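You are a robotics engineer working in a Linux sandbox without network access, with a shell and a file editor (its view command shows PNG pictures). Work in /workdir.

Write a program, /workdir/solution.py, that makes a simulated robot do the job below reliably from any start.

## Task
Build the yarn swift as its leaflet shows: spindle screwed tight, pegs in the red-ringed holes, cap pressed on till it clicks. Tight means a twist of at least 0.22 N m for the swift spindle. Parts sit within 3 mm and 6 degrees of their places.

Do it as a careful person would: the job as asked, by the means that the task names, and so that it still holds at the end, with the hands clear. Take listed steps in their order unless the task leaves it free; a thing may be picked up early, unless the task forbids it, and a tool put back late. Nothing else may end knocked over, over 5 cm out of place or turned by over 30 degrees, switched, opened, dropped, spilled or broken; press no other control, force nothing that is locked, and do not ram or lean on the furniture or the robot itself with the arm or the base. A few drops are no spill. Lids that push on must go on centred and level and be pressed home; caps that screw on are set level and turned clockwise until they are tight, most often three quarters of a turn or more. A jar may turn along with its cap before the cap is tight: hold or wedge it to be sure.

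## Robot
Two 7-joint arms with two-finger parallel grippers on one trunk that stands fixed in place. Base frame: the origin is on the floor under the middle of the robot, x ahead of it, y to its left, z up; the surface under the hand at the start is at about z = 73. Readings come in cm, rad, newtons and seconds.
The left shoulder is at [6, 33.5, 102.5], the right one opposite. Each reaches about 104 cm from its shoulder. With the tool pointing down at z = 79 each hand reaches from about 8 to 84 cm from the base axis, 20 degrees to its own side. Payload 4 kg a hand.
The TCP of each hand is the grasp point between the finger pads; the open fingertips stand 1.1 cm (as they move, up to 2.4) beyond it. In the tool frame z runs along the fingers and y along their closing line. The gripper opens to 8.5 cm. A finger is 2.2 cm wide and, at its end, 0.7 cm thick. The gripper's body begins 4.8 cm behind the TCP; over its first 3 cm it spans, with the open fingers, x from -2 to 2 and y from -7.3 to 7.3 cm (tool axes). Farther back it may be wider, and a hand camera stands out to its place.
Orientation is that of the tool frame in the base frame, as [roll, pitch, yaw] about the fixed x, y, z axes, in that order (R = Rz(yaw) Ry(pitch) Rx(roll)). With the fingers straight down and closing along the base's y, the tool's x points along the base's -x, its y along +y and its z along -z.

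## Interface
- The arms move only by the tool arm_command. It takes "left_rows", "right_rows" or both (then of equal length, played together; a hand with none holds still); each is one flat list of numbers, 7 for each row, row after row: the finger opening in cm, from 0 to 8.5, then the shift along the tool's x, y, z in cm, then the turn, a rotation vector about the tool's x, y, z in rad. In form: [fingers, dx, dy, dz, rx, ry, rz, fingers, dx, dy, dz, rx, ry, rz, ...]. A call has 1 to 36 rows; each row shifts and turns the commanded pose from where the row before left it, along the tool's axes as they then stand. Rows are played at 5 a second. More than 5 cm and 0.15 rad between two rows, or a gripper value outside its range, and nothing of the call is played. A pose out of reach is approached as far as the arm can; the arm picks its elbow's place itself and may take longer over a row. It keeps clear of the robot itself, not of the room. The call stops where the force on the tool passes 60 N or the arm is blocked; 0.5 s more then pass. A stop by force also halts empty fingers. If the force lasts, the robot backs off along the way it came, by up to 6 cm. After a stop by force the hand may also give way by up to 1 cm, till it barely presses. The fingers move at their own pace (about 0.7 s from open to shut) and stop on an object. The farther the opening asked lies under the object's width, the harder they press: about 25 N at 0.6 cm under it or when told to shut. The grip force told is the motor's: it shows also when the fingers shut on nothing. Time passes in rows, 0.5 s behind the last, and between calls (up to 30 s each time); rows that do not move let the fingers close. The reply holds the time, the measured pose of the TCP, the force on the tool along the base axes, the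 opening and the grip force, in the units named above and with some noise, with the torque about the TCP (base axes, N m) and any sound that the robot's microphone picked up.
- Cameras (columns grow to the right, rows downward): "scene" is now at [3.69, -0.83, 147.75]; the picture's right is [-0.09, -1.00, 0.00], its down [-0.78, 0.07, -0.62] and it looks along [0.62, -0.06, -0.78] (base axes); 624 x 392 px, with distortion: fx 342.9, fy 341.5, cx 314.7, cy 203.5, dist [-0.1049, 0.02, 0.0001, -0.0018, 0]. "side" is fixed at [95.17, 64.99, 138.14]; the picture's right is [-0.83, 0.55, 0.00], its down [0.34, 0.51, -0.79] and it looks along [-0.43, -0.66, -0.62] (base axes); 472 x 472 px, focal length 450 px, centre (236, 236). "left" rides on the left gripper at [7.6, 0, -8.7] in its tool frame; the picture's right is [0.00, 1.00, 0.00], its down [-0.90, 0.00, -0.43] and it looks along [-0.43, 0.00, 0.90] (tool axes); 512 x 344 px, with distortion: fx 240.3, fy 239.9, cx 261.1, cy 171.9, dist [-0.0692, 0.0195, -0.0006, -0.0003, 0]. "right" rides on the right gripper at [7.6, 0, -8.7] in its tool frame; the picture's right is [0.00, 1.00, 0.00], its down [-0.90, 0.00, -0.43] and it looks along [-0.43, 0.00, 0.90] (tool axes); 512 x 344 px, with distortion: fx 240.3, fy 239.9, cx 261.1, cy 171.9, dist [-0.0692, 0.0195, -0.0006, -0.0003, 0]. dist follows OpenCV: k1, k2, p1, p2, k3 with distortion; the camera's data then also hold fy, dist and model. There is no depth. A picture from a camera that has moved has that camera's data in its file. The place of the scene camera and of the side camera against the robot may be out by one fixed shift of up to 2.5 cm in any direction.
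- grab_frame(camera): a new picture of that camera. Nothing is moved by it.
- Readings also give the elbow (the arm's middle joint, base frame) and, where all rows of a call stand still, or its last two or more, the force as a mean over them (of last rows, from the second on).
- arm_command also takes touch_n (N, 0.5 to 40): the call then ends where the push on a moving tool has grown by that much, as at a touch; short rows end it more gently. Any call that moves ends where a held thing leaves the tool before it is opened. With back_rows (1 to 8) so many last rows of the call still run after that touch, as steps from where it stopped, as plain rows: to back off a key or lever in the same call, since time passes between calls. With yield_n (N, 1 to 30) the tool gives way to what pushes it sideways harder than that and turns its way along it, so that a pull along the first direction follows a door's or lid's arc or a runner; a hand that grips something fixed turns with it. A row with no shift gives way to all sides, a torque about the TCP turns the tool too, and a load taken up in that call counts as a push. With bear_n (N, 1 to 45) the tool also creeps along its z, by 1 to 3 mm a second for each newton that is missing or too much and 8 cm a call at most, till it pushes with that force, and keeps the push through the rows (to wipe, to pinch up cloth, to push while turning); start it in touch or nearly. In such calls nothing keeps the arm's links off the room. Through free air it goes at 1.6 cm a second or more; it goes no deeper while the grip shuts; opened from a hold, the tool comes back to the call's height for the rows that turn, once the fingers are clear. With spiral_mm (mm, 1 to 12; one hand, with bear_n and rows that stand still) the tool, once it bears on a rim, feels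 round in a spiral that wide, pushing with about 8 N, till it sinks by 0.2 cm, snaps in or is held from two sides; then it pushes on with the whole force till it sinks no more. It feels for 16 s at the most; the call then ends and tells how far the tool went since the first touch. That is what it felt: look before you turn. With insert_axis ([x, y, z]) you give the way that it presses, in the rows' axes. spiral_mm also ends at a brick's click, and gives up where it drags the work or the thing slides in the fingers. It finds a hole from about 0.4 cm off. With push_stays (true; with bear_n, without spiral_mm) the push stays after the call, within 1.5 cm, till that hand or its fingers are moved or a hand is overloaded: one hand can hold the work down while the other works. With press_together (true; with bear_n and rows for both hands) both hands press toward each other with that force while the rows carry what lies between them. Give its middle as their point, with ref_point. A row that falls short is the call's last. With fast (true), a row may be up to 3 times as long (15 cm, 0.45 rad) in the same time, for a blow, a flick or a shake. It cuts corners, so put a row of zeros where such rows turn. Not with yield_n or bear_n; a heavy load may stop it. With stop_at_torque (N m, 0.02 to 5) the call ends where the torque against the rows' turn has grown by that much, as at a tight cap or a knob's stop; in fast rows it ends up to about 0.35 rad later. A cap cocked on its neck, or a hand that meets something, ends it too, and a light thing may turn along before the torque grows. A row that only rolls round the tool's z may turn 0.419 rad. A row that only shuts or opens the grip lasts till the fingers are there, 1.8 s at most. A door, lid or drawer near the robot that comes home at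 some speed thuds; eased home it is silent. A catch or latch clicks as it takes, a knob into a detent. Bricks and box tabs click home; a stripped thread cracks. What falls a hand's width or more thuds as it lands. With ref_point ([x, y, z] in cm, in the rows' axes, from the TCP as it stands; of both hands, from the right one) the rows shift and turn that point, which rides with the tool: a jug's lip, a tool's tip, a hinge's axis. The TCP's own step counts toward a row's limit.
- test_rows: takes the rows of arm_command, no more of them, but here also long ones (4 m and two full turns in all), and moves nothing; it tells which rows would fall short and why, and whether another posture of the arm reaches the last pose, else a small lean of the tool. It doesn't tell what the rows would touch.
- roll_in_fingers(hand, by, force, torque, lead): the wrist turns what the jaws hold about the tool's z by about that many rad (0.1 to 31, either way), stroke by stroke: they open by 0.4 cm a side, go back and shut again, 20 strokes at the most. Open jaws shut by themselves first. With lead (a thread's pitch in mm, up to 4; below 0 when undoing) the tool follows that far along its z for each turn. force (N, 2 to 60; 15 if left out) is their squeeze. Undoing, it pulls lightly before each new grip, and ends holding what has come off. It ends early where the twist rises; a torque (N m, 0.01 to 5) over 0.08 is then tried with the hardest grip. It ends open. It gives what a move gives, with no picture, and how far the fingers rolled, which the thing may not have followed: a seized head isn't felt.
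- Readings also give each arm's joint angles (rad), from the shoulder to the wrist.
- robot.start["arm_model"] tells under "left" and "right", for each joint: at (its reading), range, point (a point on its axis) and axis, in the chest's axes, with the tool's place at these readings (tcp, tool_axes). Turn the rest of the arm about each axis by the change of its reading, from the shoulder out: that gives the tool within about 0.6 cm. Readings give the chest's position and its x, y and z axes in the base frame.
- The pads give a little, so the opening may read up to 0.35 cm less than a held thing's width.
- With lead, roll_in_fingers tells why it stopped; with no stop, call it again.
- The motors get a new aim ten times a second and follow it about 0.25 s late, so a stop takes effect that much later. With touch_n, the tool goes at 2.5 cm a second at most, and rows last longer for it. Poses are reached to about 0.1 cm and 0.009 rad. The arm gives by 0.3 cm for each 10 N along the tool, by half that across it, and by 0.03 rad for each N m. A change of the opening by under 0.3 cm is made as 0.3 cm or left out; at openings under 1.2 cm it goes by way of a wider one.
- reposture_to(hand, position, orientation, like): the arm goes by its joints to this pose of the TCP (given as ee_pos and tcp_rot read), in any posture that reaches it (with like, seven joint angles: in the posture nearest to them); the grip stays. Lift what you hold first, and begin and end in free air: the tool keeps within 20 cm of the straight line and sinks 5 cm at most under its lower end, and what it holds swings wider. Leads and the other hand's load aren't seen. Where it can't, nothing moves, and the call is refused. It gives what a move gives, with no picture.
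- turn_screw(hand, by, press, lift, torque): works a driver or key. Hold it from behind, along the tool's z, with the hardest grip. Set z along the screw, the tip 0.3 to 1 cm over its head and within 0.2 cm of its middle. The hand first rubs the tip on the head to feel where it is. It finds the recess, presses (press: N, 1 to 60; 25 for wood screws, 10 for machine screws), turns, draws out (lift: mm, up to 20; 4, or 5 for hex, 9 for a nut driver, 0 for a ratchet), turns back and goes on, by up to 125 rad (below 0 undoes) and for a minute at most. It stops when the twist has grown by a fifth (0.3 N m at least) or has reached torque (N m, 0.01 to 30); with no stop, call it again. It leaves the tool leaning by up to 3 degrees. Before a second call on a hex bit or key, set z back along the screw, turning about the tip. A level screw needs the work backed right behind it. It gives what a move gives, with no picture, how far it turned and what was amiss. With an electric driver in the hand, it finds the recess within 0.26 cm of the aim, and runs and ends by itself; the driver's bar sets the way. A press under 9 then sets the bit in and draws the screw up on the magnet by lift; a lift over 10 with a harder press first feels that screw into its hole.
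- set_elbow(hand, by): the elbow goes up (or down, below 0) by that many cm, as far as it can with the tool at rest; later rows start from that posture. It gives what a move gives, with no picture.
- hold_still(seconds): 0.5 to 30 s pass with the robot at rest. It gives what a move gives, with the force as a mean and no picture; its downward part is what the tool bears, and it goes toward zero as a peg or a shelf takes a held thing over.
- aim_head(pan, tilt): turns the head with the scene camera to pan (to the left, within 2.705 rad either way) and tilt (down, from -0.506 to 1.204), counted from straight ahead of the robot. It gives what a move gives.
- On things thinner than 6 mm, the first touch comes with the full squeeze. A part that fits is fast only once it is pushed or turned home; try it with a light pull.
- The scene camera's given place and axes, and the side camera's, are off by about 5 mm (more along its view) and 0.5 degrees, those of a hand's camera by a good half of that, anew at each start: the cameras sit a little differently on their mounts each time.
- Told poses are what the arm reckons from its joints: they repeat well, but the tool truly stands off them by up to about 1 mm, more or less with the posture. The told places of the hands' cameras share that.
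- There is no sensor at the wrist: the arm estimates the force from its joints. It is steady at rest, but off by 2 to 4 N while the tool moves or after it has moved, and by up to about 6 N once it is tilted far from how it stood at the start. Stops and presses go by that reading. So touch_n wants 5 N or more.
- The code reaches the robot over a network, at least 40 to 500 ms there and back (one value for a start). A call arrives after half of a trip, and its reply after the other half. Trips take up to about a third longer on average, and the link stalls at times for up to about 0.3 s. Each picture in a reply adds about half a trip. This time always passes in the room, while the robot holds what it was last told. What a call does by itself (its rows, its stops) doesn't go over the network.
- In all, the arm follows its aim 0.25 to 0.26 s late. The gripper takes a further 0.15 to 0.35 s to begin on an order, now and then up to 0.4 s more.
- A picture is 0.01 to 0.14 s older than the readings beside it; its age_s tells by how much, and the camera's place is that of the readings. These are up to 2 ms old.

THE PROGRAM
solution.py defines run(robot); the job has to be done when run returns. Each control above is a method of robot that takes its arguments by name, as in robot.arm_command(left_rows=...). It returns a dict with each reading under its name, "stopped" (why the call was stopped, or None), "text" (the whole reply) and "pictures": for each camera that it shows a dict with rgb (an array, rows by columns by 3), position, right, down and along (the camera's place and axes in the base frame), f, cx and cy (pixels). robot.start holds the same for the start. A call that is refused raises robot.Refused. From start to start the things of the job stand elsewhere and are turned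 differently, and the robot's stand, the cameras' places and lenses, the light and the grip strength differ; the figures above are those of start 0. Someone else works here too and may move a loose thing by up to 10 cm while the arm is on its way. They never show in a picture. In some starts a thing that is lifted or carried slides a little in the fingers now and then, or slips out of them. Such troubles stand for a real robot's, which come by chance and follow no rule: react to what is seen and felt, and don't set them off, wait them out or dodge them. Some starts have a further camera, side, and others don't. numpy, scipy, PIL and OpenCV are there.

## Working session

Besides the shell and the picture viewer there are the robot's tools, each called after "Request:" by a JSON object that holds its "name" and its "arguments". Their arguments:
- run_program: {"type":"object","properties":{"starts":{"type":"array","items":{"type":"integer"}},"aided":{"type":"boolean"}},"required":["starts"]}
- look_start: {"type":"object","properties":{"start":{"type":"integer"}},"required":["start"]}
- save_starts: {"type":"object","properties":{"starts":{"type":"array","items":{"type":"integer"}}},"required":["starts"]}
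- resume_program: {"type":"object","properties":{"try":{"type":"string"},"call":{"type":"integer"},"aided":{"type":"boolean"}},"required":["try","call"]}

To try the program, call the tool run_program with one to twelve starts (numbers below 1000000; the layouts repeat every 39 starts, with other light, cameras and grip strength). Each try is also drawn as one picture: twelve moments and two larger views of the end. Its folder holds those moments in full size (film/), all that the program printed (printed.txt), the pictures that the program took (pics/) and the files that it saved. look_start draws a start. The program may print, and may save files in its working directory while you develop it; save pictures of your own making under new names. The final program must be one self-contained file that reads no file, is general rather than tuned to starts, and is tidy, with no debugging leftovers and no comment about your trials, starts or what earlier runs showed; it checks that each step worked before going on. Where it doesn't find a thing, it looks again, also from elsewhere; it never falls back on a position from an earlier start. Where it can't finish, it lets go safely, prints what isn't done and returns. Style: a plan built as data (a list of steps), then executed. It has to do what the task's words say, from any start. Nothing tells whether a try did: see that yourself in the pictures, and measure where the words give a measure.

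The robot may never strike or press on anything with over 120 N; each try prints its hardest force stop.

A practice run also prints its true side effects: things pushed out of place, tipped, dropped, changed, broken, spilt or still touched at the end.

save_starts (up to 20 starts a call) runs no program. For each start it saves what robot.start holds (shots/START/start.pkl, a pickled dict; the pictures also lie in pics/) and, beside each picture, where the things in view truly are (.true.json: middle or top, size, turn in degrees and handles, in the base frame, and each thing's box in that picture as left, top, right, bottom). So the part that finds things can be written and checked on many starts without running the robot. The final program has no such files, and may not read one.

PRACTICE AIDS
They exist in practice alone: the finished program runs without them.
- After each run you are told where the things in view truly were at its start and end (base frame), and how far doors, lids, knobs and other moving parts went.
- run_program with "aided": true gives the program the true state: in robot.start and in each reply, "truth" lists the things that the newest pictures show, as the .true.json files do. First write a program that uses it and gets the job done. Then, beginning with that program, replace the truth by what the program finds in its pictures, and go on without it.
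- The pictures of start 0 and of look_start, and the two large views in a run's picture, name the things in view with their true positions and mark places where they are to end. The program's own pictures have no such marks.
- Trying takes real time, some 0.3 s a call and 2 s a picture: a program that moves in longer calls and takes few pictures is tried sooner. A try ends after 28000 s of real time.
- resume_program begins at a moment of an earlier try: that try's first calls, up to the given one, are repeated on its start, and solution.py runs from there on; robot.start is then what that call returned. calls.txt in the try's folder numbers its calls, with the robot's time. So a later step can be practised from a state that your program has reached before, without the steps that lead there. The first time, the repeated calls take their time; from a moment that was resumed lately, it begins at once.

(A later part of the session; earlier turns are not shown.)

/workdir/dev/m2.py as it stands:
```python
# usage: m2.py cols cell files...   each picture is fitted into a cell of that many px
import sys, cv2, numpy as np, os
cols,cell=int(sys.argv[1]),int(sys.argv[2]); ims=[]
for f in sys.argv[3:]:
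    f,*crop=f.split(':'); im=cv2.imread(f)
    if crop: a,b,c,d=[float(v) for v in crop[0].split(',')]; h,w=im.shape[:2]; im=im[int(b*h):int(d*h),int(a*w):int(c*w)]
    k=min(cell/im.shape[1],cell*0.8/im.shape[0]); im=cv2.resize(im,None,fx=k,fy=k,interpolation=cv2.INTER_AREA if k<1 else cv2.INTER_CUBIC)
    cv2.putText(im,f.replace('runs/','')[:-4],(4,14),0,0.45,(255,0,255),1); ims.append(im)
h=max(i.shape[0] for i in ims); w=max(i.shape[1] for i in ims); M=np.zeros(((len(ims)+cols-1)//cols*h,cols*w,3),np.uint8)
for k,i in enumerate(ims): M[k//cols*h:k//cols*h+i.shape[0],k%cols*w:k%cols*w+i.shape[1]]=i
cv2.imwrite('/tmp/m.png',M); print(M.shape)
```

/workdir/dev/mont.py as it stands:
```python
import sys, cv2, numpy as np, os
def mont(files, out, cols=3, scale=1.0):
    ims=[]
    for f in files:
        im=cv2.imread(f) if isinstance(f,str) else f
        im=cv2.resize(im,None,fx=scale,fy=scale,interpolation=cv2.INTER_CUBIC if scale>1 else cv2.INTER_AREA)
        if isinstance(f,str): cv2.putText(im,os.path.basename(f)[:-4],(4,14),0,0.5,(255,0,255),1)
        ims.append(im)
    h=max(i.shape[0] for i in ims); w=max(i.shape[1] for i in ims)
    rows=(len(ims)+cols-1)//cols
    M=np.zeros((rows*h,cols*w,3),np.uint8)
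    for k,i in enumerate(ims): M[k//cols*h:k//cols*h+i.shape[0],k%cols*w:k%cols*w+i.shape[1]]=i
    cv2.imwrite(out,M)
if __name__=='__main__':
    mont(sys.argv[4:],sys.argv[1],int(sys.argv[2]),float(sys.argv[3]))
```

```bash
cd /workdir && cat dev/lg.sh dev/lib.py && grep -n "SETBACK\|^===\|left the tool" runs/018_start1/log.txt | cut -c1-260
```

```text
#!/bin/bash
# usage: lg.sh run from-pattern [lines]
grep -v "joints allow a turn about the tool's z of: \[[-0-9., ]*\]$" /workdir/runs/$1/log.txt | sed -n "/$2/,\$p" | sed 's/; the commanded pose.*//; s/| stopped in row.*//; s/ q\[.*\] / /; s/the force on the tool changed by as much as was asked/TOUCH/; s/ (left hand)//; s/ (right hand)//; s/arm_com //' | grep -v "joints allow a turn about the tool's z of: \[[-0-9., ]*\] *$" | grep -v "^travel\|^line_up\| look " | cut -c1-230 | head -${3:-60}
import pickle, glob, json, sys, os, time
sys.path.insert(0,'/workdir/dev')
from mont import mont
_src=''.join(open(f).read() for f in sorted(glob.glob('/workdir/src/*.py')))
exec(compile(_src,'src','exec'),globals())
open('/tmp/src.py','w').write(_src)
np.set_printoptions(suppress=True,linewidth=200,precision=3)
NAMES={'swift foot':'foot','short cross bar':'cross bar','white nylon washer':'washer','dark swift arm':'dark arm','pale swift arm':'pale arm','skein peg':'peg','swift spindle':'spindle','red spindle cap':'cap','green work board':'board','yarn swift leaflet':'leaflet'}
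def truth(n):
    T={}
    for f in sorted(glob.glob(f'/workdir/shots/{n%39}/pics/*.true.json')):
        for t in json.load(open(f))['things']:
            if t['name'] in NAMES: T[(t['name'],tuple(t['centre']))]=t
    out=[]
    for t in T.values():
        k=NAMES[t['name']]; x,y,z=t['centre']; yaw=t['yaw']*DEG; z0=t['foot_top_z'][0]
        if k in('board','leaflet'): yaw+=np.pi/2; z0=73.9
        if k=='peg': z0+=TENON
        P=flat(x,y,z0,yaw)
        if k=='spindle': P=flat(x,y,z)
        out.append(Thing(k,SHAPES[k],P))
    if not any(t.kind=='board' for t in out):
        p=np.array([t.pose[:2,3] for t in out if t.kind=='peg']); w=[t.pose[:2,3] for t in out if t.kind=='washer'][0]
        a=w-p.mean(0); b=WASHER_POST-PEG_SOCKETS.mean(0); yaw=np.arctan2(a[1],a[0])-np.arctan2(b[1],b[0])
        P=flat(*p.mean(0),73.9,yaw)@shift([*-PEG_SOCKETS.mean(0),0]); out.append(Thing('board',SHAPES['board'],P))
    return out
def draw(view,things,blockers=(),scale=3,crop=True,pad=25):
    im=cv2.resize(np.clip(view.image[:,:,::-1],0,255).astype(np.uint8),None,fx=scale,fy=scale,interpolation=cv2.INTER_CUBIC)
    allp=[]
    for t in things:
        bl=[b for b in blockers if b is not t and b.pose is not t.pose]+(view.hands if t.kind!='pads' else [])
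        _,px,nr,w=visible_edges(view,t,bl)
        allp.append(px)
        for p,ww in zip(px,w): cv2.circle(im,tuple(int(v) for v in np.round(((p+0.5)*scale-0.5)*16)),16,(255,255,0) if ww>0.35 else (255,0,255),-1,cv2.LINE_AA,4)
    allp=np.vstack(allp)
    if crop and len(allp):
        lo=np.maximum((allp.min(0)-pad)*scale,0).astype(int); hi=((allp.max(0)+pad)*scale).astype(int)
        im=im[lo[1]:hi[1],lo[0]:hi[0]]
    return im
def shots(run):
    return pickle.load(open(f'/workdir/runs/{run}/shots.pkl','rb'))
def pics(run):
    return pickle.load(open(f'/workdir/runs/{run}/pics.pkl','rb'))
def st(run,call):
    return pickle.load(open(f'/workdir/runs/{run}/state_{call}.pkl','rb'))
def pic(run,call,S=None,opening=8.5):
    p=[p for p in pics(run) if p['call']==call][0]
    if S is None: S=pickle.load(open(sorted(glob.glob(f'/workdir/runs/{run}/state_*.pkl'))[0],'rb'))
    v=View(p,S['arms'][p['cam']=='right']['mount'],[]); v.hands=[Thing('fingers',finger_shape(round(opening,1)),v.tool)]; return v
def section(view,pose,xs,zs,k=60,gain=1.0):
    """picture resampled on the plane through the pose's z axis that faces the camera"""
    e=carry(inverse(pose),place_of(view.camera)); a=np.arctan2(e[1],e[0])+np.pi/2
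    x,z=np.meshgrid(np.arange(xs[0],xs[1],1/k),np.arange(zs[1],zs[0],-1/k))
    px,_=view.project(carry(pose,np.dstack([x*np.cos(a),x*np.sin(a),z])))
    im=cv2.remap(view.image,px[...,0].astype('f'),px[...,1].astype('f'),cv2.INTER_CUBIC)
    im=(255*(np.clip(im*gain,0,255)/255)**0.7).astype(np.uint8)[:,:,::-1].copy()
    for X_ in np.arange(np.ceil(xs[0]*2)/2,xs[1],.5):
        for Z_ in np.arange(np.ceil(zs[0]*2)/2,zs[1],.5):
            cv2.circle(im,(int((X_-xs[0])*k),int((zs[1]-Z_)*k)),2 if X_%1==0 and Z_%1==0 else 1,(255,255,0),-1)
    for Z_ in np.arange(np.ceil(zs[0]),zs[1]): cv2.putText(im,f'{Z_:.0f}',(0,int((zs[1]-Z_)*k)),0,0.4,(0,255,255))
    return im
class R: pass
def job_from(run,call):
    S=st(run,call); r=R(); r.start=pickle.load(open('/workdir/shots/1/start.pkl','rb')); r.start['arm_model']=S['model']; r.start.setdefault('stopped',None); r.start.setdefault('text','')
    cell=Job(r); cell.things={n:Thing(k,SHAPES[k],p) for n,(k,p) in S['things'].items()}; cell.built=S['built']; cell.floor=S['floor']
    for a,d in zip(cell.arms,S['arms']):
        a.mount,a.aim,a.opening=d['mount'],d['aim'],d['opening']; a.pose=a.aim; a.joints=a.chain.solve([a.aim])[0][0]
    return cell,S
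22:=== look_round parts at call 13
58:=== set_out foot at call 24
99:=== fit cross bar at call 44
144:=== fit spindle at call 64
180:=== tighten spindle at call 82
229:=== fit washer at call 107
275:=== fit dark arm at call 128
296:  #136 t493.3 arm_com l n16  p[41.89, -21.93, 84.9] w1.95 F[-1.5, -0.3, 0.1] M[0.07, -0.13, 0.0] q[1.0, 1.0, 0.1, 0.9, -0.1, 1.3, 0.6] stopped in row 4 (left hand): the held thing left the tool; the commanded pose is now the measured one
297:  SETBACK in travel: the left hand did not get there (stopped in row 4 (left hand): the held thing left the tool; the commanded pose is now the measured one)
298:  SETBACK in fit: the left hand did not get there (stopped in row 4 (left hand): the held thing left the tool; the commanded pose is now the measured one)
316:  SETBACK in compare: the dark arm is not where it was
341:  #151 t528.2 arm_com l n16  p[41.88, -21.84, 84.12] w1.95 F[0.4, 0.2, -0.6] M[0.1, -0.05, 0.03] q[1.0, 1.0, 0.1, 0.9, -0.1, 1.2, 0.6] stopped in row 3 (left hand): the held thing left the tool; the commanded pose is now the measured one
342:  SETBACK in travel: the left hand did not get there (stopped in row 3 (left hand): the held thing left the tool; the commanded pose is now the measured one)
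343:  SETBACK in fit: the left hand did not get there (stopped in row 3 (left hand): the held thing left the tool; the commanded pose is now the measured one)
360:  SETBACK in compare: the dark arm is not where it was
377:  SETBACK in pick: the pale arm is not where it was
378:  SETBACK in fit: the pale arm is not where it was
420:  #174 t591.7 arm_com l n16  p[41.97, -21.71, 84.89] w1.95 F[0.4, 0.0, -1.4] M[0.1, -0.02, 0.05] q[1.0, 1.0, 0.1, 0.9, -0.1, 1.3, 0.6] stopped in row 4 (left hand): the held thing left the tool; the commanded pose is now the measured one
421:  SETBACK in travel: the left hand did not get there (stopped in row 4 (left hand): the held thing left the tool; the commanded pose is now the measured one)
422:  SETBACK in fit: the left hand did not get there (stopped in row 4 (left hand): the held thing left the tool; the commanded pose is now the measured one)
423:=== gave up at call 174
```

View /workdir/runs/018_start1/film.png

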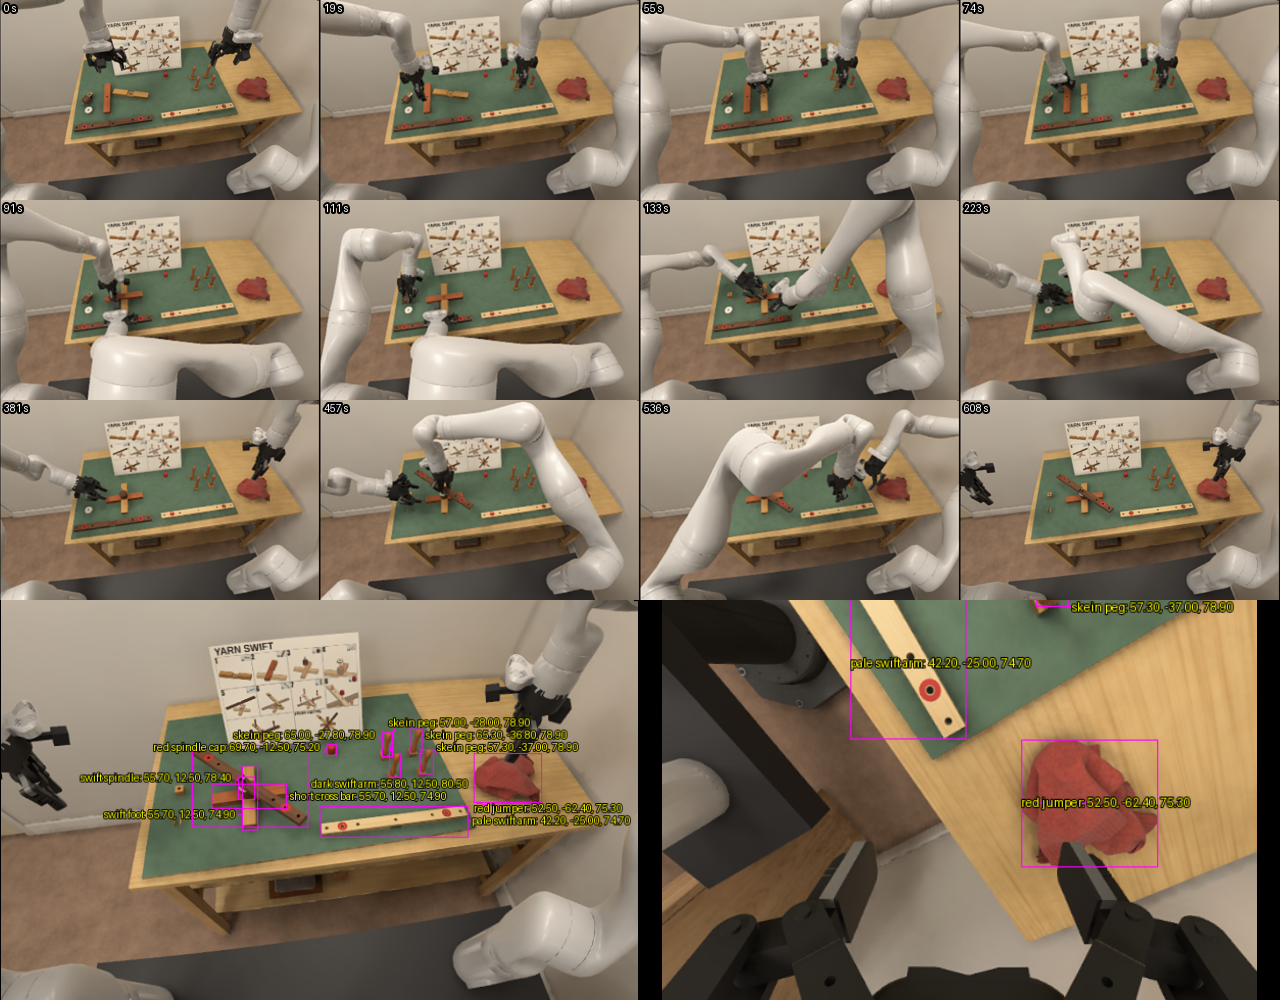

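```bash
cd /workdir && sed -n '275,430p' runs/018_start1/log.txt | cut -c1-250
```

```text
=== fit dark arm at call 128
      foot       [55.81 12.47 73.84]  0.5
      cross bar  [55.81 12.47 73.84]  90.5
      spindle    [55.81 12.47 75.84]  0.5
      washer     [55.81 12.47 79.24]  0.5
      dark arm   [55.81 12.47 79.64]  45.5
fit pale arm
pick pale arm [left cost 0.1 open 5.2]
travel left 
park right
  #129 t478.3 arm_com r n18  p[42.87, -45.94, 99.76] w4.06 F[-2.1, -2.8, 0.7] M[0.45, -0.27, -0.09] q[-1.1, 0.4, -1.0, 1.7, 0.4, 1.2, 1.0] 
  #130 t483.1 arm_com l n16  p[41.85, -21.97, 81.4] w5.23 F[0.8, 0.1, 0.6] M[0.04, 0.12, 0.15] q[1.0, 1.0, 0.1, 0.9, -0.1, 1.2, 0.6] 
  #131 look left pic42
locate pale arm 
     fit24 locate [-0.025  0.05   0.     0.     0.    -0.002] pale:313/325
  #132 t484.9 arm_com l n2  p[41.91, -21.92, 80.43] w5.23 F[1.2, 1.0, 1.1] M[-0.09, 0.19, 0.14]  
  #133 t487.7 arm_com l n10 {'touch_n': 8} p[41.93, -21.92, 76.5] w5.23 F[0.7, -0.1, 1.7] M[0.03, 0.16, 0.01] q[1.0, 1.1, 0.1, 0.9, -0.1, 1.1, 0.6] 
     > left joints allow a turn about the tool's z of: [2.793, -4.014]
  #134 t490.0 arm_com l n1  p[41.92, -21.92, 76.51] w3.0 F[0.6, -0.5, 1.4] M[0.05, 0.14, -0.01]  
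  #135 t491.9 arm_com l n5  p[41.93, -21.93, 79.49] w3.0 F[-0.8, -1.2, -2.4] M[0.3, -0.21, 0.09]  
travel left 
  #136 t493.3 arm_com l n16  p[41.89, -21.93, 84.9] w1.95 F[-1.5, -0.3, 0.1] M[0.07, -0.13, 0.0] q[1.0, 1.0, 0.1, 0.9, -0.1, 1.3, 0.6] stopped in row 4 (left hand): the held thing left the tool; the commanded pose is now the measured one
  SETBACK in travel: the left hand did not get there (stopped in row 4 (left hand): the held thing left the tool; the commanded pose is now the measured one)
  SETBACK in fit: the left hand did not get there (stopped in row 4 (left hand): the held thing left the tool; the commanded pose is now the measured one)
recover pale arm
  #137 t494.7 arm_com l n1  p[41.88, -21.92, 84.9] w3.47 F[-0.4, -0.5, 0.4] M[0.1, 0.05, 0.05]  
  #138 t496.8 arm_com l n6  p[41.92, -21.88, 89.95] w3.47 F[-0.3, -2.0, -0.1] M[0.39, -0.22, 0.09]  
  #139 t498.2 arm_com r n1  p[42.87, -45.95, 99.76] w5.58 F[-2.3, 0.1, -0.5] M[0.0, -0.33, -0.02]  
search  
watch right   
  #140 t502.2 arm_com r n12  p[42.01, -42.2, 83.18] w8.5 F[-1.0, -1.8, 1.2] M[0.16, -0.34, -0.09] q[-1.3, 1.2, -1.1, 1.7, 0.3, 1.1, 1.8] 
  #141 look right pic43
find_again foot 
locate foot 
     fit25 locate [0. 0. 0. 0. 0. 0.] [0. 0. 0. 0. 0. 0.] foot:0/0 cros:0/0 spin:0/0 wash:0/0
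find_again dark arm 
locate dark arm 
     fit26 locate [0. 0. 0. 0. 0. 0.] dark:0/0
find_again pale arm 
compare pale arm    
     fit27 compare [0. 0. 0. 0. 0. 0.] [0. 0. 0. 0. 0. 0.] pale:0/0 dark:0/0 spin:0/0
  SETBACK in compare: the dark arm is not where it was
watch left   
  #142 t508.7 arm_com l n12  p[55.4, 4.54, 94.87] w8.5 F[-0.3, -0.9, 1.9] M[0.03, -0.04, -0.11] q[0.7, 0.8, 0.2, 0.9, 0.1, 1.5, 1.0] 
  #143 look left pic44
find_again foot 
locate foot 
     fit28 locate [ 0.007  0.094 -0.057  0.     0.     0.003] [ 0.004  0.002  0.    -0.    -0.     0.02 ] foot:0/0 cros:0/0 spin:0/0 wash:0/0 foot:82/95 cros:83/89 spin:48/74 wash:8/12
find_again dark arm 
locate dark arm 
     fit29 locate [ 0.045 -0.039  0.034  0.    -0.    -0.004] dark:0/0 dark:435/467
fit pale arm
pick pale arm [left cost 0.1 open 5.2]
travel left 
  #144 t514.8 arm_com l n13  p[41.94, -22.09, 81.38] w5.23 F[0.7, -0.2, -0.2] M[0.09, 0.24, 0.01] q[1.0, 1.0, 0.1, 0.9, -0.1, 1.2, 0.6] 
  #145 look left pic45
locate pale arm 
     fit30 locate [-0.059  0.213  0.     0.     0.     0.   ] pale:309/323
  #146 t516.6 arm_com l n2  p[41.85, -21.8, 80.39] w5.23 F[0.1, 0.5, 0.0] M[-0.09, -0.08, 0.06]  
  #147 t519.5 arm_com l n10 {'touch_n': 8} p[41.89, -21.84, 76.44] w5.23 F[0.5, -1.3, 0.7] M[0.2, 0.09, 0.18] q[1.0, 1.1, 0.1, 0.9, -0.1, 1.1, 0.6] 
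     > left joints allow a turn about the tool's z of: [2.793, -4.014]
  #148 t521.7 arm_com l n1  p[41.88, -21.85, 76.47] w3.0 F[0.2, -0.2, 1.9] M[-0.03, 0.04, 0.15]  
  #149 t523.5 arm_com l n5  p[41.93, -21.85, 79.49] w3.0 F[1.5, -0.1, -0.4] M[0.03, 0.23, 0.26]  
travel left 
park right
  #150 t526.9 arm_com r n12  p[42.95, -46.08, 99.85] w8.5 F[-1.8, 0.7, -0.9] M[0.02, -0.36, 0.08] q[-1.1, 0.4, -1.0, 1.7, 0.4, 1.2, 1.0] 
  #151 t528.2 arm_com l n16  p[41.88, -21.84, 84.12] w1.95 F[0.4, 0.2, -0.6] M[0.1, -0.05, 0.03] q[1.0, 1.0, 0.1, 0.9, -0.1, 1.2, 0.6] stopped in row 3 (left hand): the held thing left the tool; the commanded pose is now the measured one
  SETBACK in travel: the left hand did not get there (stopped in row 3 (left hand): the held thing left the tool; the commanded pose is now the measured one)
  SETBACK in fit: the left hand did not get there (stopped in row 3 (left hand): the held thing left the tool; the commanded pose is now the measured one)
recover pale arm
  #152 t529.4 arm_com l n1  p[41.89, -21.85, 84.13] w3.47 F[0.8, -0.4, 0.8] M[0.15, -0.04, -0.01]  
  #153 t531.4 arm_com l n6  p[41.96, -21.87, 89.15] w3.47 F[0.9, -2.0, -0.1] M[0.37, 0.27, 0.14]  
search  
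watch right   
  #154 t535.2 arm_com r n14  p[49.0, -37.25, 87.21] w8.5 F[-1.0, -0.9, 3.0] M[0.06, -0.41, -0.13] q[-0.9, 1.1, -1.1, 1.4, 0.4, 1.4, 1.9] 
  #155 look right pic46
find_again foot 
locate foot 
     fit31 locate [0. 0. 0. 0. 0. 0.] [0. 0. 0. 0. 0. 0.] foot:0/0 cros:0/0 spin:0/0 wash:0/0
find_again dark arm 
locate dark arm 
     fit32 locate [0. 0. 0. 0. 0. 0.] dark:0/0
find_again pale arm 
compare pale arm    
     fit33 compare [0. 0. 0. 0. 0. 0.] [0. 0. 0. 0. 0. 0.] pale:0/0 dark:0/0 spin:0/0
  SETBACK in compare: the dark arm is not where it was
watch left   
  #156 t545.0 arm_com l n12  p[55.48, 4.62, 94.8] w8.5 F[1.1, 0.8, 1.1] M[-0.12, 0.16, 0.16] q[0.7, 0.8, 0.2, 0.9, 0.1, 1.5, 1.0] 
  #157 look left pic47
find_again foot 
locate foot 
     fit34 locate [-0.041  0.065 -0.062  0.     0.    -0.002] [ 0.004 -0.001  0.     0.    -0.     0.021] foot:0/0 cros:0/0 spin:0/0 wash:0/0 foot:79/91 cros:83/90 spin:41/66 wash:8/12
find_again dark arm 
locate dark arm 
     fit35 locate [ 0.046 -0.043  0.023  0.    -0.    -0.   ] dark:0/0 dark:441/470
fit pale arm
pick pale arm [right cost 0.3 open 5.2]
travel right 
  #158 t555.0 arm_com r n32  p[42.25, -31.94, 81.51] w5.23 F[0.4, -0.9, 1.6] M[0.22, -0.02, 0.01] q[0.1, 0.5, 0.1, 2.1, -0.1, 0.5, -1.5] 
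  #159 look right pic48
locate pale arm 
     fit36 locate [ 0.032  0.048  0.     0.     0.    -0.   ] pale:174/330
  SETBACK in pick: the pale arm is not where it was
  SETBACK in fit: the pale arm is not where it was
recover pale arm
  #160 t557.6 arm_com l n6  p[55.5, 4.57, 99.82] w8.5 F[1.6, -0.2, 0.6] M[0.27, 0.25, -0.01]  
  #161 t559.0 arm_com r n1  p[42.28, -31.94, 81.47] w6.71 F[-0.4, -0.2, 2.2] M[0.12, -0.09, -0.04]  
  #162 t561.1 arm_com r n6  p[42.27, -31.95, 86.48] w6.71 F[-0.7, -1.5, -0.8] M[0.26, -0.23, -0.03]  
search  
watch right   
  #163 t563.7 arm_com r n6  p[42.26, -31.95, 86.45] w8.5 F[-0.7, -1.5, -0.8] M[0.25, -0.22, -0.04]  
  #164 look right pic49
find_again foot 
locate foot 
     fit37 locate [0. 0. 0. 0. 0. 0.] [0. 0. 0. 0. 0. 0.] foot:0/0 cros:0/0 spin:0/0 wash:0/0
find_again dark arm 
locate dark arm 
     fit38 locate [0. 0. 0. 0. 0. 0.] dark:0/0
find_again pale arm 
locate pale arm 
     fit39 locate [ 0.021  0.056  0.     0.     0.    -0.001] pale:164/320
watch left   
  #165 t569.8 arm_com l n10  p[52.3, 6.98, 97.97] w8.5 F[0.5, -0.2, 3.0] M[-0.04, 0.1, 0.11] q[0.9, 0.7, 0.2, 1.3, 0.5, 1.4, 1.2] 
  #166 look left pic50
find_again foot 
locate foot 
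     fit40 locate [-0.005  0.027 -0.01   0.     0.    -0.002] [ 0.001 -0.001  0.    -0.     0.     0.023] foot:0/0 cros:0/0 spin:0/0 wash:0/0 foot:84/90 cros:63/66 spin:40/60 wash:11/15
find_again dark arm 
locate dark arm 
     fit41 locate [ 0.042  0.002  0.018  0.    -0.     0.   ] dark:0/0 dark:292/334
fit pale arm
pick pale arm [left cost 0.1 open 5.2]
travel left 
park right
  #167 t577.6 arm_com r n24  p[42.95, -45.99, 99.81] w8.5 F[-2.1, -0.8, 0.9] M[0.21, -0.37, -0.08] q[-0.6, 0.3, -0.3, 1.7, 0.1, 1.2, 1.3] 
  #168 t581.7 arm_com l n13  p[42.13, -21.89, 81.35] w5.23 F[0.9, 1.0, -1.9] M[-0.14, 0.08, -0.01] q[1.0, 1.0, 0.1, 0.9, -0.1, 1.2, 0.6] 
  #169 look left pic51
locate pale arm 
     fit42 locate [-0.078  0.122  0.     0.     0.     0.001] pale:311/325
  #170 t583.5 arm_com l n2  p[41.96, -21.73, 80.43] w5.23 F[0.4, -0.1, -0.1] M[0.05, -0.01, -0.05]  
  #171 t586.3 arm_com l n10 {'touch_n': 8} p[41.96, -21.76, 76.46] w5.23 F[0.9, 0.3, 0.9] M[-0.06, 0.12, 0.06] q[1.0, 1.1, 0.1, 0.9, -0.1, 1.1, 0.6] 
     > left joints allow a turn about the tool's z of: [2.793, -4.014]
  #172 t588.5 arm_com l n1  p[41.97, -21.77, 76.5] w3.0 F[0.8, -0.1, 0.9] M[0.03, 0.11, 0.05]  
  #173 t590.4 arm_com l n5  p[41.95, -21.82, 79.48] w3.0 F[0.8, 0.0, -1.8] M[-0.02, 0.2, 0.07]  
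travel left 
  #174 t591.7 arm_com l n16  p[41.97, -21.71, 84.89] w1.95 F[0.4, 0.0, -1.4] M[0.1, -0.02, 0.05] q[1.0, 1.0, 0.1, 0.9, -0.1, 1.3, 0.6] stopped in row 4 (left hand): the held thing left the tool; the commanded pose is now the measured one
  SETBACK in travel: the left hand did not get there (stopped in row 4 (left hand): the held thing left the tool; the commanded pose is now the measured one)
  SETBACK in fit: the left hand did not get there (stopped in row 4 (left hand): the held thing left the tool; the commanded pose is now the measured one)
=== gave up at call 174
      foot       [55.9  12.57 73.84]  0.4
      cross bar  [55.9  12.57 73.84]  90.4
      spindle    [55.9  12.57 75.84]  0.4
      washer     [55.9  12.57 79.24]  0.4
      dark arm   [55.9  12.57 79.64]  45.2
give_up left
put_down left 
```

```bash
cd /workdir && grep -h "left the tool" runs/01[3-8]*/log.txt | grep "#" | cut -c1-200; for f in runs/01[3-8]*/log.txt; do n=$(grep "#" $f | grep -c "left the tool"); [ $n -gt 0 ] && echo $f $n; done
```

```text
  #80 t144.1 arm_com l n12  p[63.93, 38.81, 80.64] w3.12 F[-0.4, -0.7, -0.4] M[0.16, -0.05, 0.2] q[0.1, 0.9, 0.4, 1.3, -0.4, 1.0, -1.1] stopped in row 9 (left hand): the held thing left the tool; the 
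  #119 t391.6 arm_com l n14  p[49.23, 16.64, 88.47] w2.2 F[0.7, 0.8, -0.9] M[0.11, 0.11, 0.23] q[0.2, 0.6, -0.2, 1.7, 0.2, 0.9, 1.0] stopped in row 6 (left hand): the held thing left the tool; the com
  #130 t408.8 arm_com l n5  p[49.05, 18.67, 79.51] w1.96 F[1.2, 2.1, -2.3] M[0.08, 0.27, 0.08]  stopped in row 5 (left hand): the held thing left the tool; the commanded pose is now the measured one
  #185 t487.0 arm_com r n5  p[66.63, -28.63, 86.11] w0.93 F[0.4, 2.1, -1.3] M[-0.34, 0.08, -0.08]  stopped in row 5 (right hand): the held thing left the tool; the commanded pose is now the measured o
  #23 t76.0 arm_com r n11  p[64.36, -5.09, 80.0] w2.55 F[1.2, -2.1, -0.7] M[0.34, 0.07, -0.07] q[0.4, 1.0, -0.2, 1.0, 0.2, 1.1, 0.8] stopped in row 7 (right hand): the held thing left the tool; the co
  #139 t507.7 arm_com r n5  p[48.95, -37.21, 79.61] w1.96 F[-0.8, 3.6, -0.4] M[-0.58, -0.13, -0.04]  stopped in row 5 (right hand): the held thing left the tool; the commanded pose is now the measured
  #136 t493.3 arm_com l n16  p[41.89, -21.93, 84.9] w1.95 F[-1.5, -0.3, 0.1] M[0.07, -0.13, 0.0] q[1.0, 1.0, 0.1, 0.9, -0.1, 1.3, 0.6] stopped in row 4 (left hand): the held thing left the tool; the c
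  #151 t528.2 arm_com l n16  p[41.88, -21.84, 84.12] w1.95 F[0.4, 0.2, -0.6] M[0.1, -0.05, 0.03] q[1.0, 1.0, 0.1, 0.9, -0.1, 1.2, 0.6] stopped in row 3 (left hand): the held thing left the tool; the c
  #174 t591.7 arm_com l n16  p[41.97, -21.71, 84.89] w1.95 F[0.4, 0.0, -1.4] M[0.1, -0.02, 0.05] q[1.0, 1.0, 0.1, 0.9, -0.1, 1.3, 0.6] stopped in row 4 (left hand): the held thing left the tool; the c
  #33 t100.5 arm_com l n15  p[57.72, 11.03, 79.9] w2.6 F[-0.8, 0.6, -1.3] M[-0.08, 0.03, 0.31] q[0.2, 0.9, -0.4, 1.4, 0.4, 0.9, 0.2] stopped in row 7 (left hand): the held thing left the tool; the com
  #54 t149.3 arm_com l n5  p[60.9, -10.3, 79.39] w2.55 F[-1.3, -1.0, 0.3] M[0.02, -0.09, 0.18]  stopped in row 5 (left hand): the held thing left the tool; the commanded pose is now the measured one
runs/013_start2/log.txt 1
runs/013_start6/log.txt 2
runs/016_start0/log.txt 1
runs/017_start17/log.txt 1
runs/017_start9/log.txt 1
runs/018_start1/log.txt 3
runs/018_start10/log.txt 2
```

```bash
cd /workdir && ls runs/018_start1 | head -30; sed -n '130,140p' runs/018_start1/calls.txt | cut -c1-400; grep -A9 "^pick pale arm" runs/01[5-8]*/log.txt | grep "pick pale" | cut -c1-120; cat dev/x2.py
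```

```text
calls.txt
film
film.png
fit001_0.jpg
fit002_0.jpg
fit003_0.jpg
fit004_0.jpg
fit004_1.jpg
fit005_0.jpg
fit005_1.jpg
fit006_0.jpg
fit006_1.jpg
fit007_0.jpg
fit008_0.jpg
fit009_0.jpg
fit010_0.jpg
fit010_1.jpg
fit011_0.jpg
fit011_1.jpg
fit012_0.jpg
fit012_1.jpg
fit013_0.jpg
fit014_0.jpg
fit015_0.jpg
fit015_1.jpg
fit016_0.jpg
fit017_0.jpg
fit017_1.jpg
fit018_0.jpg
fit018_1.jpg
130 483.1 s arm_command
131 483.4 s grab_frame
132 484.9 s arm_command
133 487.7 s arm_command
134 490.0 s arm_command
135 491.9 s arm_command
136 493.3 s arm_command
137 494.7 s arm_command
138 496.8 s arm_command
139 498.2 s arm_command
140 502.2 s arm_command
runs/015_start4/log.txt:pick pale arm [left cost 0.3 open 5.2]
runs/015_start5/log.txt:pick pale arm [right cost 0.2 open 5.2]
runs/015_start7/log.txt:pick pale arm [left cost 0.4 open 5.2]
runs/015_start8/log.txt:pick pale arm [left cost 0.3 open 5.2]
runs/016_start0/log.txt:pick pale arm [right cost 0.2 open 5.2]
runs/016_start11/log.txt:pick pale arm [right cost 1.2 open 5.2]
runs/016_start18/log.txt:pick pale arm [right cost 1.6 open 5.2]
runs/016_start22/log.txt:pick pale arm [right cost 0.2 open 5.2]
runs/016_start23/log.txt:pick pale arm [right cost 2.4 open 5.2]
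runs/016_start29/log.txt:pick pale arm [right cost 0.4 open 5.2]
runs/016_start3/log.txt:pick pale arm [right cost 0.3 open 5.2]
runs/016_start30/log.txt:pick pale arm [right cost 0.2 open 5.2]
runs/017_start12/log.txt:pick pale arm [right cost 0.2 open 5.2]
runs/017_start14/log.txt:pick pale arm [left cost 0.3 open 5.2]
runs/017_start15/log.txt:pick pale arm [right cost 0.2 open 5.2]
runs/017_start16/log.txt:pick pale arm [left cost 0.3 open 5.2]
runs/017_start16/log.txt:pick pale arm [left cost 0.2 open 5.2]
runs/017_start16/log.txt:pick pale arm [left cost 0.2 open 5.2]
runs/017_start16/log.txt:pick pale arm [left cost 0.2 open 5.2]
runs/017_start17/log.txt:pick pale arm [right cost 0.3 open 5.2]
runs/017_start19/log.txt:pick pale arm [right cost 0.2 open 5.2]
runs/017_start9/log.txt:pick pale arm [right cost 0.3 open 5.2]
runs/017_start9/log.txt:pick pale arm [right cost 0.2 open 5.2]
runs/018_start1/log.txt:pick pale arm [left cost 0.1 open 5.2]
runs/018_start1/log.txt:pick pale arm [left cost 0.1 open 5.2]
runs/018_start1/log.txt:pick pale arm [right cost 0.3 open 5.2]
runs/018_start1/log.txt:pick pale arm [left cost 0.1 open 5.2]
runs/018_start10/log.txt:pick pale arm [right cost 0.1 open 5.2]
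runs/018_start13/log.txt:pick pale arm [right cost 0.5 open 5.2]
runs/018_start16/log.txt:pick pale arm [left cost 0.3 open 5.2]
runs/018_start18/log.txt:pick pale arm [left cost 0.3 open 5.2]
runs/018_start18/log.txt:pick pale arm [left cost 0.4 open 5.2]
runs/018_start20/log.txt:pick pale arm [left cost 0.2 open 5.2]
runs/018_start21/log.txt:pick pale arm [right cost 0.2 open 5.2]
runs/018_start24/log.txt:pick pale arm [left cost 0.2 open 5.2]
runs/018_start25/log.txt:pick pale arm [right cost 0.3 open 5.2]
def run(robot):
    spy, job, first = begin(robot)
    a = job.arms[0]; a.aim = a.pose; a.opening = 2.6
    def show(tag):
        off = inverse(a.aim) @ a.pose
        print(tag, (place_of(a.pose) - place_of(a.aim)).round(2), (a.aim[:3,:3] @ rotation_vector(off) * 1000).round(0))
    a.go(raised(a.aim, 4.0)); show('up')
    for k in range(2): a.go(a.aim); show('still')
    for k in range(6): a.go(raised(a.aim, -0.3), step=0.15); show('down .3')
    for k in range(3):
        a.go(raised(a.aim, 0.6)); show('up .6')
        a.go(raised(a.aim, -0.6), step=0.15); show('down .6')
    a.go(raised(a.aim, 2.0)); show('up')
    for d in ((0.1,0),(0,0.1),(-0.1,0),(0,-0.1),(0.05,0.05),(-0.05,-0.05)):
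        a.go(shift([*d,-0.3]) @ a.aim, step=0.15); show(f'down+{d}')
    a.go(raised(a.aim, 2.0)); show('up')
    for k in range(4): a.go(raised(a.aim, -0.5), step=0.15, touch_n=6); show('touch .5')
```

```bash
cd /workdir && cat > solution.py <<'EOF'
import cv2, numpy as np
def run(robot):
    def show(r, tag):
        print(tag, r['time'], r['left_ee_pos'], r['left_width'], r['left_grasp_force'], r['left_wrist_force'], r['stopped'])
        for cam in ('left',):
            p = robot.grab_frame(camera=cam)['pictures'][cam]
            cv2.imwrite(f'{tag}_{cam}.png', p['rgb'][:, :, ::-1])
    show(robot.start, 'a0')
    for k in range(1, 6):
        r = robot.arm_command(left_rows=[2.2, 0, 0, -2.4, 0, 0, 0, 2.2, 0, 0, 0, 0, 0, 0])
        show(r, f'a{k}')
        if r['stopped']: print(r['text']); break
EOF
```

```text
(no output)
```

Request:
{"name": "resume_program", "arguments": {"try": "018_start1", "call": 135}}

```text
start 1: the program ran to its end; ended at 494 s after 3 calls; force stops 0; side effects: none; picture: runs/019_start1/film.png
truly, at the start (base frame, cm): swift foot middle [58.0, 9.1, 74.9], turned 73.0 degrees; short cross bar middle [57.2, 22.0, 74.9], turned 2.0 degrees; white nylon washer middle [50.5, 31.8, 74.9], turned -88.0 degrees; dark swift arm middle [40.8, 18.6, 74.7], turned -88.0 degrees; pale swift arm middle [42.0, -25.4, 74.7], turned -88.0 degrees; skein peg middle [57.0, -28.0, 78.9], turned -88.0 degrees; skein peg middle [57.3, -37.0, 78.9], turned -88.0 degrees; skein peg middle [65.0, -27.8, 78.9], turned -88.0 degrees; skein peg middle [65.3, -36.8, 78.9], turned -88.0 degrees; swift spindle middle [57.2, 32.8, 76.1], turned 146.0 degrees; red spindle cap middle [69.7, -12.5, 75.2], turned -104.0 degrees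; green work board middle [65.4, -2.8, 74.4], turned -88.0 degrees; yarn swift leaflet middle [84.4, -2.3, 87.2], turned -88.0 degrees; red jumper middle [52.5, -62.4, 75.3], its own corners (two of the hem, then the upper outer ends) [[49.4, -56.2, 73.3], [61.4, -71.1, 73.3], [52.9, -69.6, 76.5], [49.7, -60.5, 73.1]], the middle of its top edge [58.8, -62.4, 73.4], 18% lying open
truly, at the end (base frame, cm): swift foot middle [55.7, 12.5, 74.9], turned 0.0 degrees; short cross bar middle [55.7, 12.5, 74.9], turned 92.0 degrees; white nylon washer middle [55.7, 12.5, 79.5], turned -98.0 degrees; dark swift arm middle [55.8, 12.5, 80.5], turned -135.0 degrees; pale swift arm middle [41.9, -25.7, 74.7], turned -89.0 degrees; skein peg middle [57.0, -28.0, 78.9], turned -88.0 degrees; skein peg middle [57.3, -37.0, 78.9], turned -88.0 degrees; skein peg middle [65.0, -27.8, 78.9], turned -88.0 degrees; skein peg middle [65.3, -36.8, 78.9], turned -88.0 degrees; swift spindle middle [55.7, 12.5, 78.4], turned 45.0 degrees; red spindle cap middle [69.7, -12.5, 75.2], turned -104.0 degrees; red jumper middle [52.5, -62.4, 75.3], its own corners (two of the hem, then the upper outer ends) [[49.4, -56.2, 73.3], [61.4, -71.1, 73.3], [52.9, -69.6, 76.5], [49.7, -60.5, 73.1]], the middle of its top edge [58.8, -62.4, 73.4], 18% lying open; green work board middle [65.4, -2.8, 74.4], turned -88.0 degrees
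a0 491.9 [41.93, -21.91, 79.51] 3.0 27.5 [-0.8, -1.2, -2.4] None
a1 493.7 [41.93, -21.9, 81.89] 1.95 0.1 [1.1, -0.4, 1.0] stopped in row 2 (left hand): the held thing left the tool; the commanded pose is now the measured one
time: 493.7
left_ee_pos: [41.93, -21.9, 81.89]
left_tcp_rot: [-3.14, 0.0, -1.55]
left_wrist_force: [1.1, -0.4, 1.0]
left_moment: [0.06, 0.19, 0.06]
left_width: 1.95
left_grasp_force: 0.1
left_joint angles: [1.042, 1.035, 0.14, 0.901, -0.126, 1.213, 0.623]
left_elbow: [24.71, 1.99, 123.9]
right_ee_pos: [42.89, -45.96, 99.75]
right_tcp_rot: [3.138, 0.0, 1.044]
right_wrist_force: [-2.3, 0.1, -0.5]
right_moment: [0.01, -0.34, -0.04]
right_width: 4.06
right_grasp_force: 0.0
right_joint angles: [-1.054, 0.405, -0.993, 1.714, 0.361, 1.216, 1.012]
right_elbow: [13.3, -47.41, 141.42]
left joints allow a turn about the tool's z of: [2.793, -4.014]
chest position: [0.02, -0.0, 102.48]
chest axes: [[1.0, 0.0, 0.0], [0.0, 1.0, 0.0], [0.0, 0.0, 1.0]]
head pan, tilt: [-0.143, 0.977]
stopped in row 2 (left hand): the held thing left the tool; the commanded pose is now the measured one
```

```bash
cd /workdir && ls runs/019_start1 && python3 dev/m2.py 2 640 runs/019_start1/a0_left.png runs/019_start1/a1_left.png
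```

```text
a0_left.png
a1_left.png
calls.txt
film
film.png
pics
printed.txt
solution.py
(430, 1280, 3)
```

View /tmp/m.png

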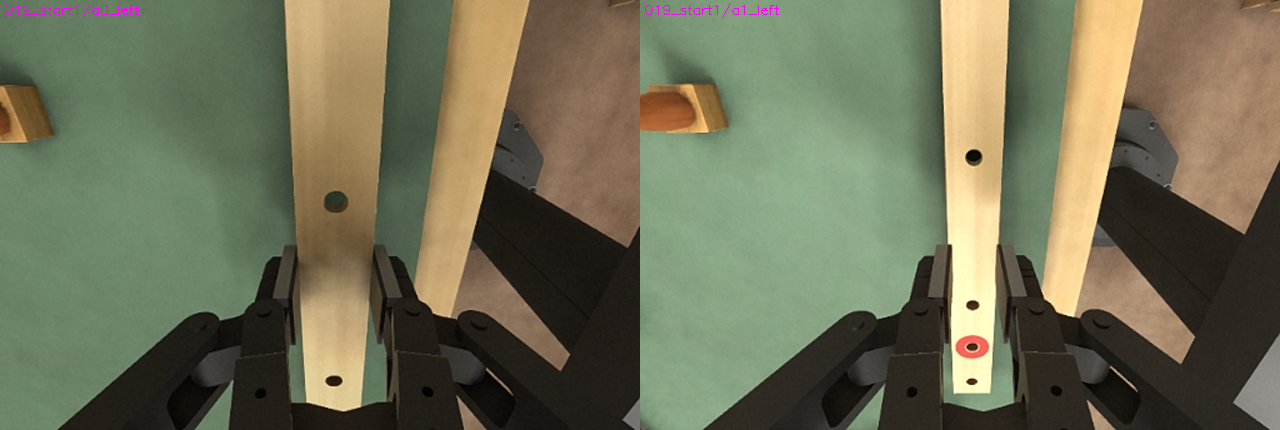

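```bash
cd /workdir && grep -n "fit[0-9]* \|SETBACK\|^===\|^pick\|^set_" runs/018_start21/log.txt | head -50 | cut -c1-200; head -30 runs/018_start26/log.txt | cut -c1-200; python3 dev/m2.py 3 500 runs/018_start1/fit036_0.jpg runs/018_start1/fit039_0.jpg runs/018_start1/fit042_0.jpg
```

```text
23:=== look_round parts at call 14
36:set_out foot
37:pick foot [right cost 0.2 open 5.6]
42:     fit1 locate [-0.028  0.057 -0.     0.     0.     0.002] foot:135/157
48:set_down right 
58:     fit2 locate [ 0.032 -0.045 -0.     0.     0.    -0.015] foot:149/158
59:=== set_out foot at call 25
61:fit cross bar
62:pick cross bar [left cost 1.0 open 5.6]
67:     fit3 locate [-0.114  0.516 -0.    -0.    -0.     0.053] cros:39/112
68:  SETBACK in pick: the cross bar is not where it was
69:  SETBACK in fit: the cross bar is not where it was
81:     fit4 locate [0. 0. 0. 0. 0. 0.] foot:0/0
84:     fit5 locate [-0.262  0.637  0.     0.    -0.     0.053] cros:49/123
85:set_out foot
86:pick foot [left cost 4.1 open 5.6]
91:     fit6 locate [ 0.103 -0.567 -0.    -0.     0.     0.016] foot:23/123
92:  SETBACK in pick: the foot is not where it was
93:  SETBACK in set_out: the foot is not where it was
105:     fit7 locate [-0.336 -0.115  0.    -0.    -0.    -0.034] foot:23/111
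116:     fit8 locate [-0.921 -0.131  0.     0.     0.     0.006] foot:36/107 foot:51/124 foot:0/0
117:set_out foot
118:pick foot [left cost 0.0 open 5.6]
123:     fit9 locate [-0.562  0.145 -0.    -0.    -0.    -0.002] foot:52/146
124:  SETBACK in pick: the foot is not where it was
125:  SETBACK in set_out: the foot is not where it was
135:     fit10 locate [-0.336  0.073  0.     0.    -0.    -0.038] foot:71/148
136:set_out foot
137:pick foot [left cost 0.0 open 5.6]
142:     fit11 locate [ 0.003  0.012 -0.    -0.     0.     0.006] foot:58/144
143:  SETBACK in pick: the foot is not where it was
144:  SETBACK in set_out: the foot is not where it was
154:     fit12 locate [-0.011  0.015 -0.    -0.     0.     0.   ] foot:66/150
165:     fit13 locate [ 0.023  0.013 -0.     0.     0.     0.001] foot:64/150 foot:81/174 foot:0/0
172:     fit14 locate [ 0.049  0.018 -0.     0.     0.    -0.001] foot:59/150 foot:85/176 foot:0/0 foot:92/179 foot:17/30
173:set_out foot
174:=== set_out foot at call 66
177:fit cross bar
178:pick cross bar [left cost 2.6 open 5.6]
183:     fit15 locate [ 0.143 -0.025  0.    -0.    -0.    -0.002] cros:102/106
197:     fit16 compare [-0.076  0.006 -0.025 -0.001 -0.006  0.007] [-0.144  0.013 -0.052  0.001  0.     0.   ] [ 0.102 -0.031  0.069 -0.001 -0.001  0.   ] cros:89/98 foot:90/96 cros:127/134 foot:117/1
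203:     fit17 compare [-0.002  0.002 -0.002 -0.003  0.     0.001] [-0.021  0.071 -0.036 -0.     0.    -0.002] [ 0.132 -0.036  0.071  0.    -0.001  0.001] cros:88/97 foot:78/85 cros:125/130 foot:102/1
215:     fit18 compare [ 0.002 -0.059  0.009 -0.003  0.002 -0.   ] [0.056 0.152 0.002 0.    0.    0.002] [ 0.095 -0.084  0.085 -0.    -0.001  0.   ] cros:96/105 foot:117/143 cros:131/146 foot:101/120
216:=== fit cross bar at call 86
219:fit spindle
220:set_aside spindle 
221:pick spindle [left cost 0.1 open 6.4]
226:     fit19 locate [ 0.168 -0.259 -0.     0.    -0.     0.026] spin:89/150
228:     fit20 turns_out_reversed [ 0.001 -0.    -0.     0.    -0.     0.001] spin:89/150
229:     fit21 turns_out_reversed [-0.001 -0.006 -0.    -0.     0.    -0.008] spin:73/141
survey 
  #1 t1.6 arm_com l n2  p[37.47, 2.77, 106.89] w8.53 F[-1.1, 0.6, 0.3] M[-0.02, -0.19, 0.08]  
  #1 t1.6 arm_com r n2  p[49.8, -38.03, 106.92] w8.53 F[0.1, 0.2, 0.6] M[0.05, 0.01, 0.04]  
  #2 t17.3 repostu r n0 {'position': [46.0, -26.0, 106.9]} p[46.0, -26.02, 106.89] w8.53 F[-0.2, 2.4, -0.9] M[-0.42, -0.07, 0.07] q[-0.2, 0.1, -0.6, 1.7, 0.2, 1.2, 2.4] 
  #3 t20.3 arm_com l n11  p[45.99, 26.0, 106.85] w8.53 F[-1.0, -1.3, -0.1] M[0.22, -0.26, 0.06] q[0.0, 0.1, -0.3, 1.7, 0.2, 1.2, 2.5] 
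  #3 t20.3 arm_com r n11  p[46.0, -25.98, 106.89] w8.53 F[-1.6, 1.7, -1.8] M[-0.34, -0.31, 0.08] q[-0.2, 0.1, -0.6, 1.7, 0.2, 1.2, 2.4] 
  #4 look left pic0
  #5 look right pic1
  #6 t24.9 arm_com l n13  p[58.56, 15.12, 100.96] w8.53 F[-1.3, -1.0, 2.1] M[0.22, -0.27, -0.03] q[0.3, 0.6, -0.1, 1.1, 0.1, 1.4, 1.4] 
  #6 t24.9 arm_com r n13  p[57.75, -28.89, 100.83] w8.53 F[0.3, 1.0, -0.4] M[-0.12, 0.11, 0.11] q[-0.1, 0.6, -0.3, 1.3, 0.2, 1.4, 1.5] 
  #7 look left pic2
  #8 look right pic3
  #9 t29.8 arm_com l n16  p[52.52, 15.0, 98.93] w8.53 F[0.9, 0.1, 0.9] M[0.15, 0.1, 0.06] q[0.5, 0.4, 0.2, 1.6, -0.1, 1.0, -0.0] 
  #9 t29.8 arm_com r n16  p[51.84, -28.93, 98.96] w8.53 F[0.8, 0.6, 0.2] M[-0.1, 0.1, 0.02] q[0.0, 0.3, -0.0, 1.7, -0.0, 1.0, 0.2] 
  #10 look left pic4
  #11 look right pic5
  #12 t34.3 arm_com l n14  p[54.46, 15.11, 90.88] w8.53 F[-0.5, -1.1, 1.3] M[0.27, -0.14, 0.15] q[0.3, 0.6, -0.0, 1.5, 0.0, 1.1, 1.0] 
  #12 t34.3 arm_com r n14  p[53.82, -28.91, 90.89] w8.53 F[-1.1, -0.3, -0.2] M[-0.06, -0.11, 0.07] q[-0.1, 0.6, -0.3, 1.6, 0.2, 1.0, 1.2] 
  #13 look left pic6
  #14 look right pic7
find_loose  
find_loose  
=== look_round parts at call 14
      board      [70.31 -6.9  73.82]  -0.8
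      dark arm   [46.59 15.5  73.82]  89.2
      cross bar  [68.76 13.58 73.82]  55.7
      foot       [68.76 13.57 73.82]  55.6
      peg 1      [ 60.99 -31.87  75.42]  -0.5
      peg 2      [ 60.86 -40.89  75.42]  -6.6
      peg 3      [ 69.02 -31.97  75.42]  3.0
(400, 330, 3)
```

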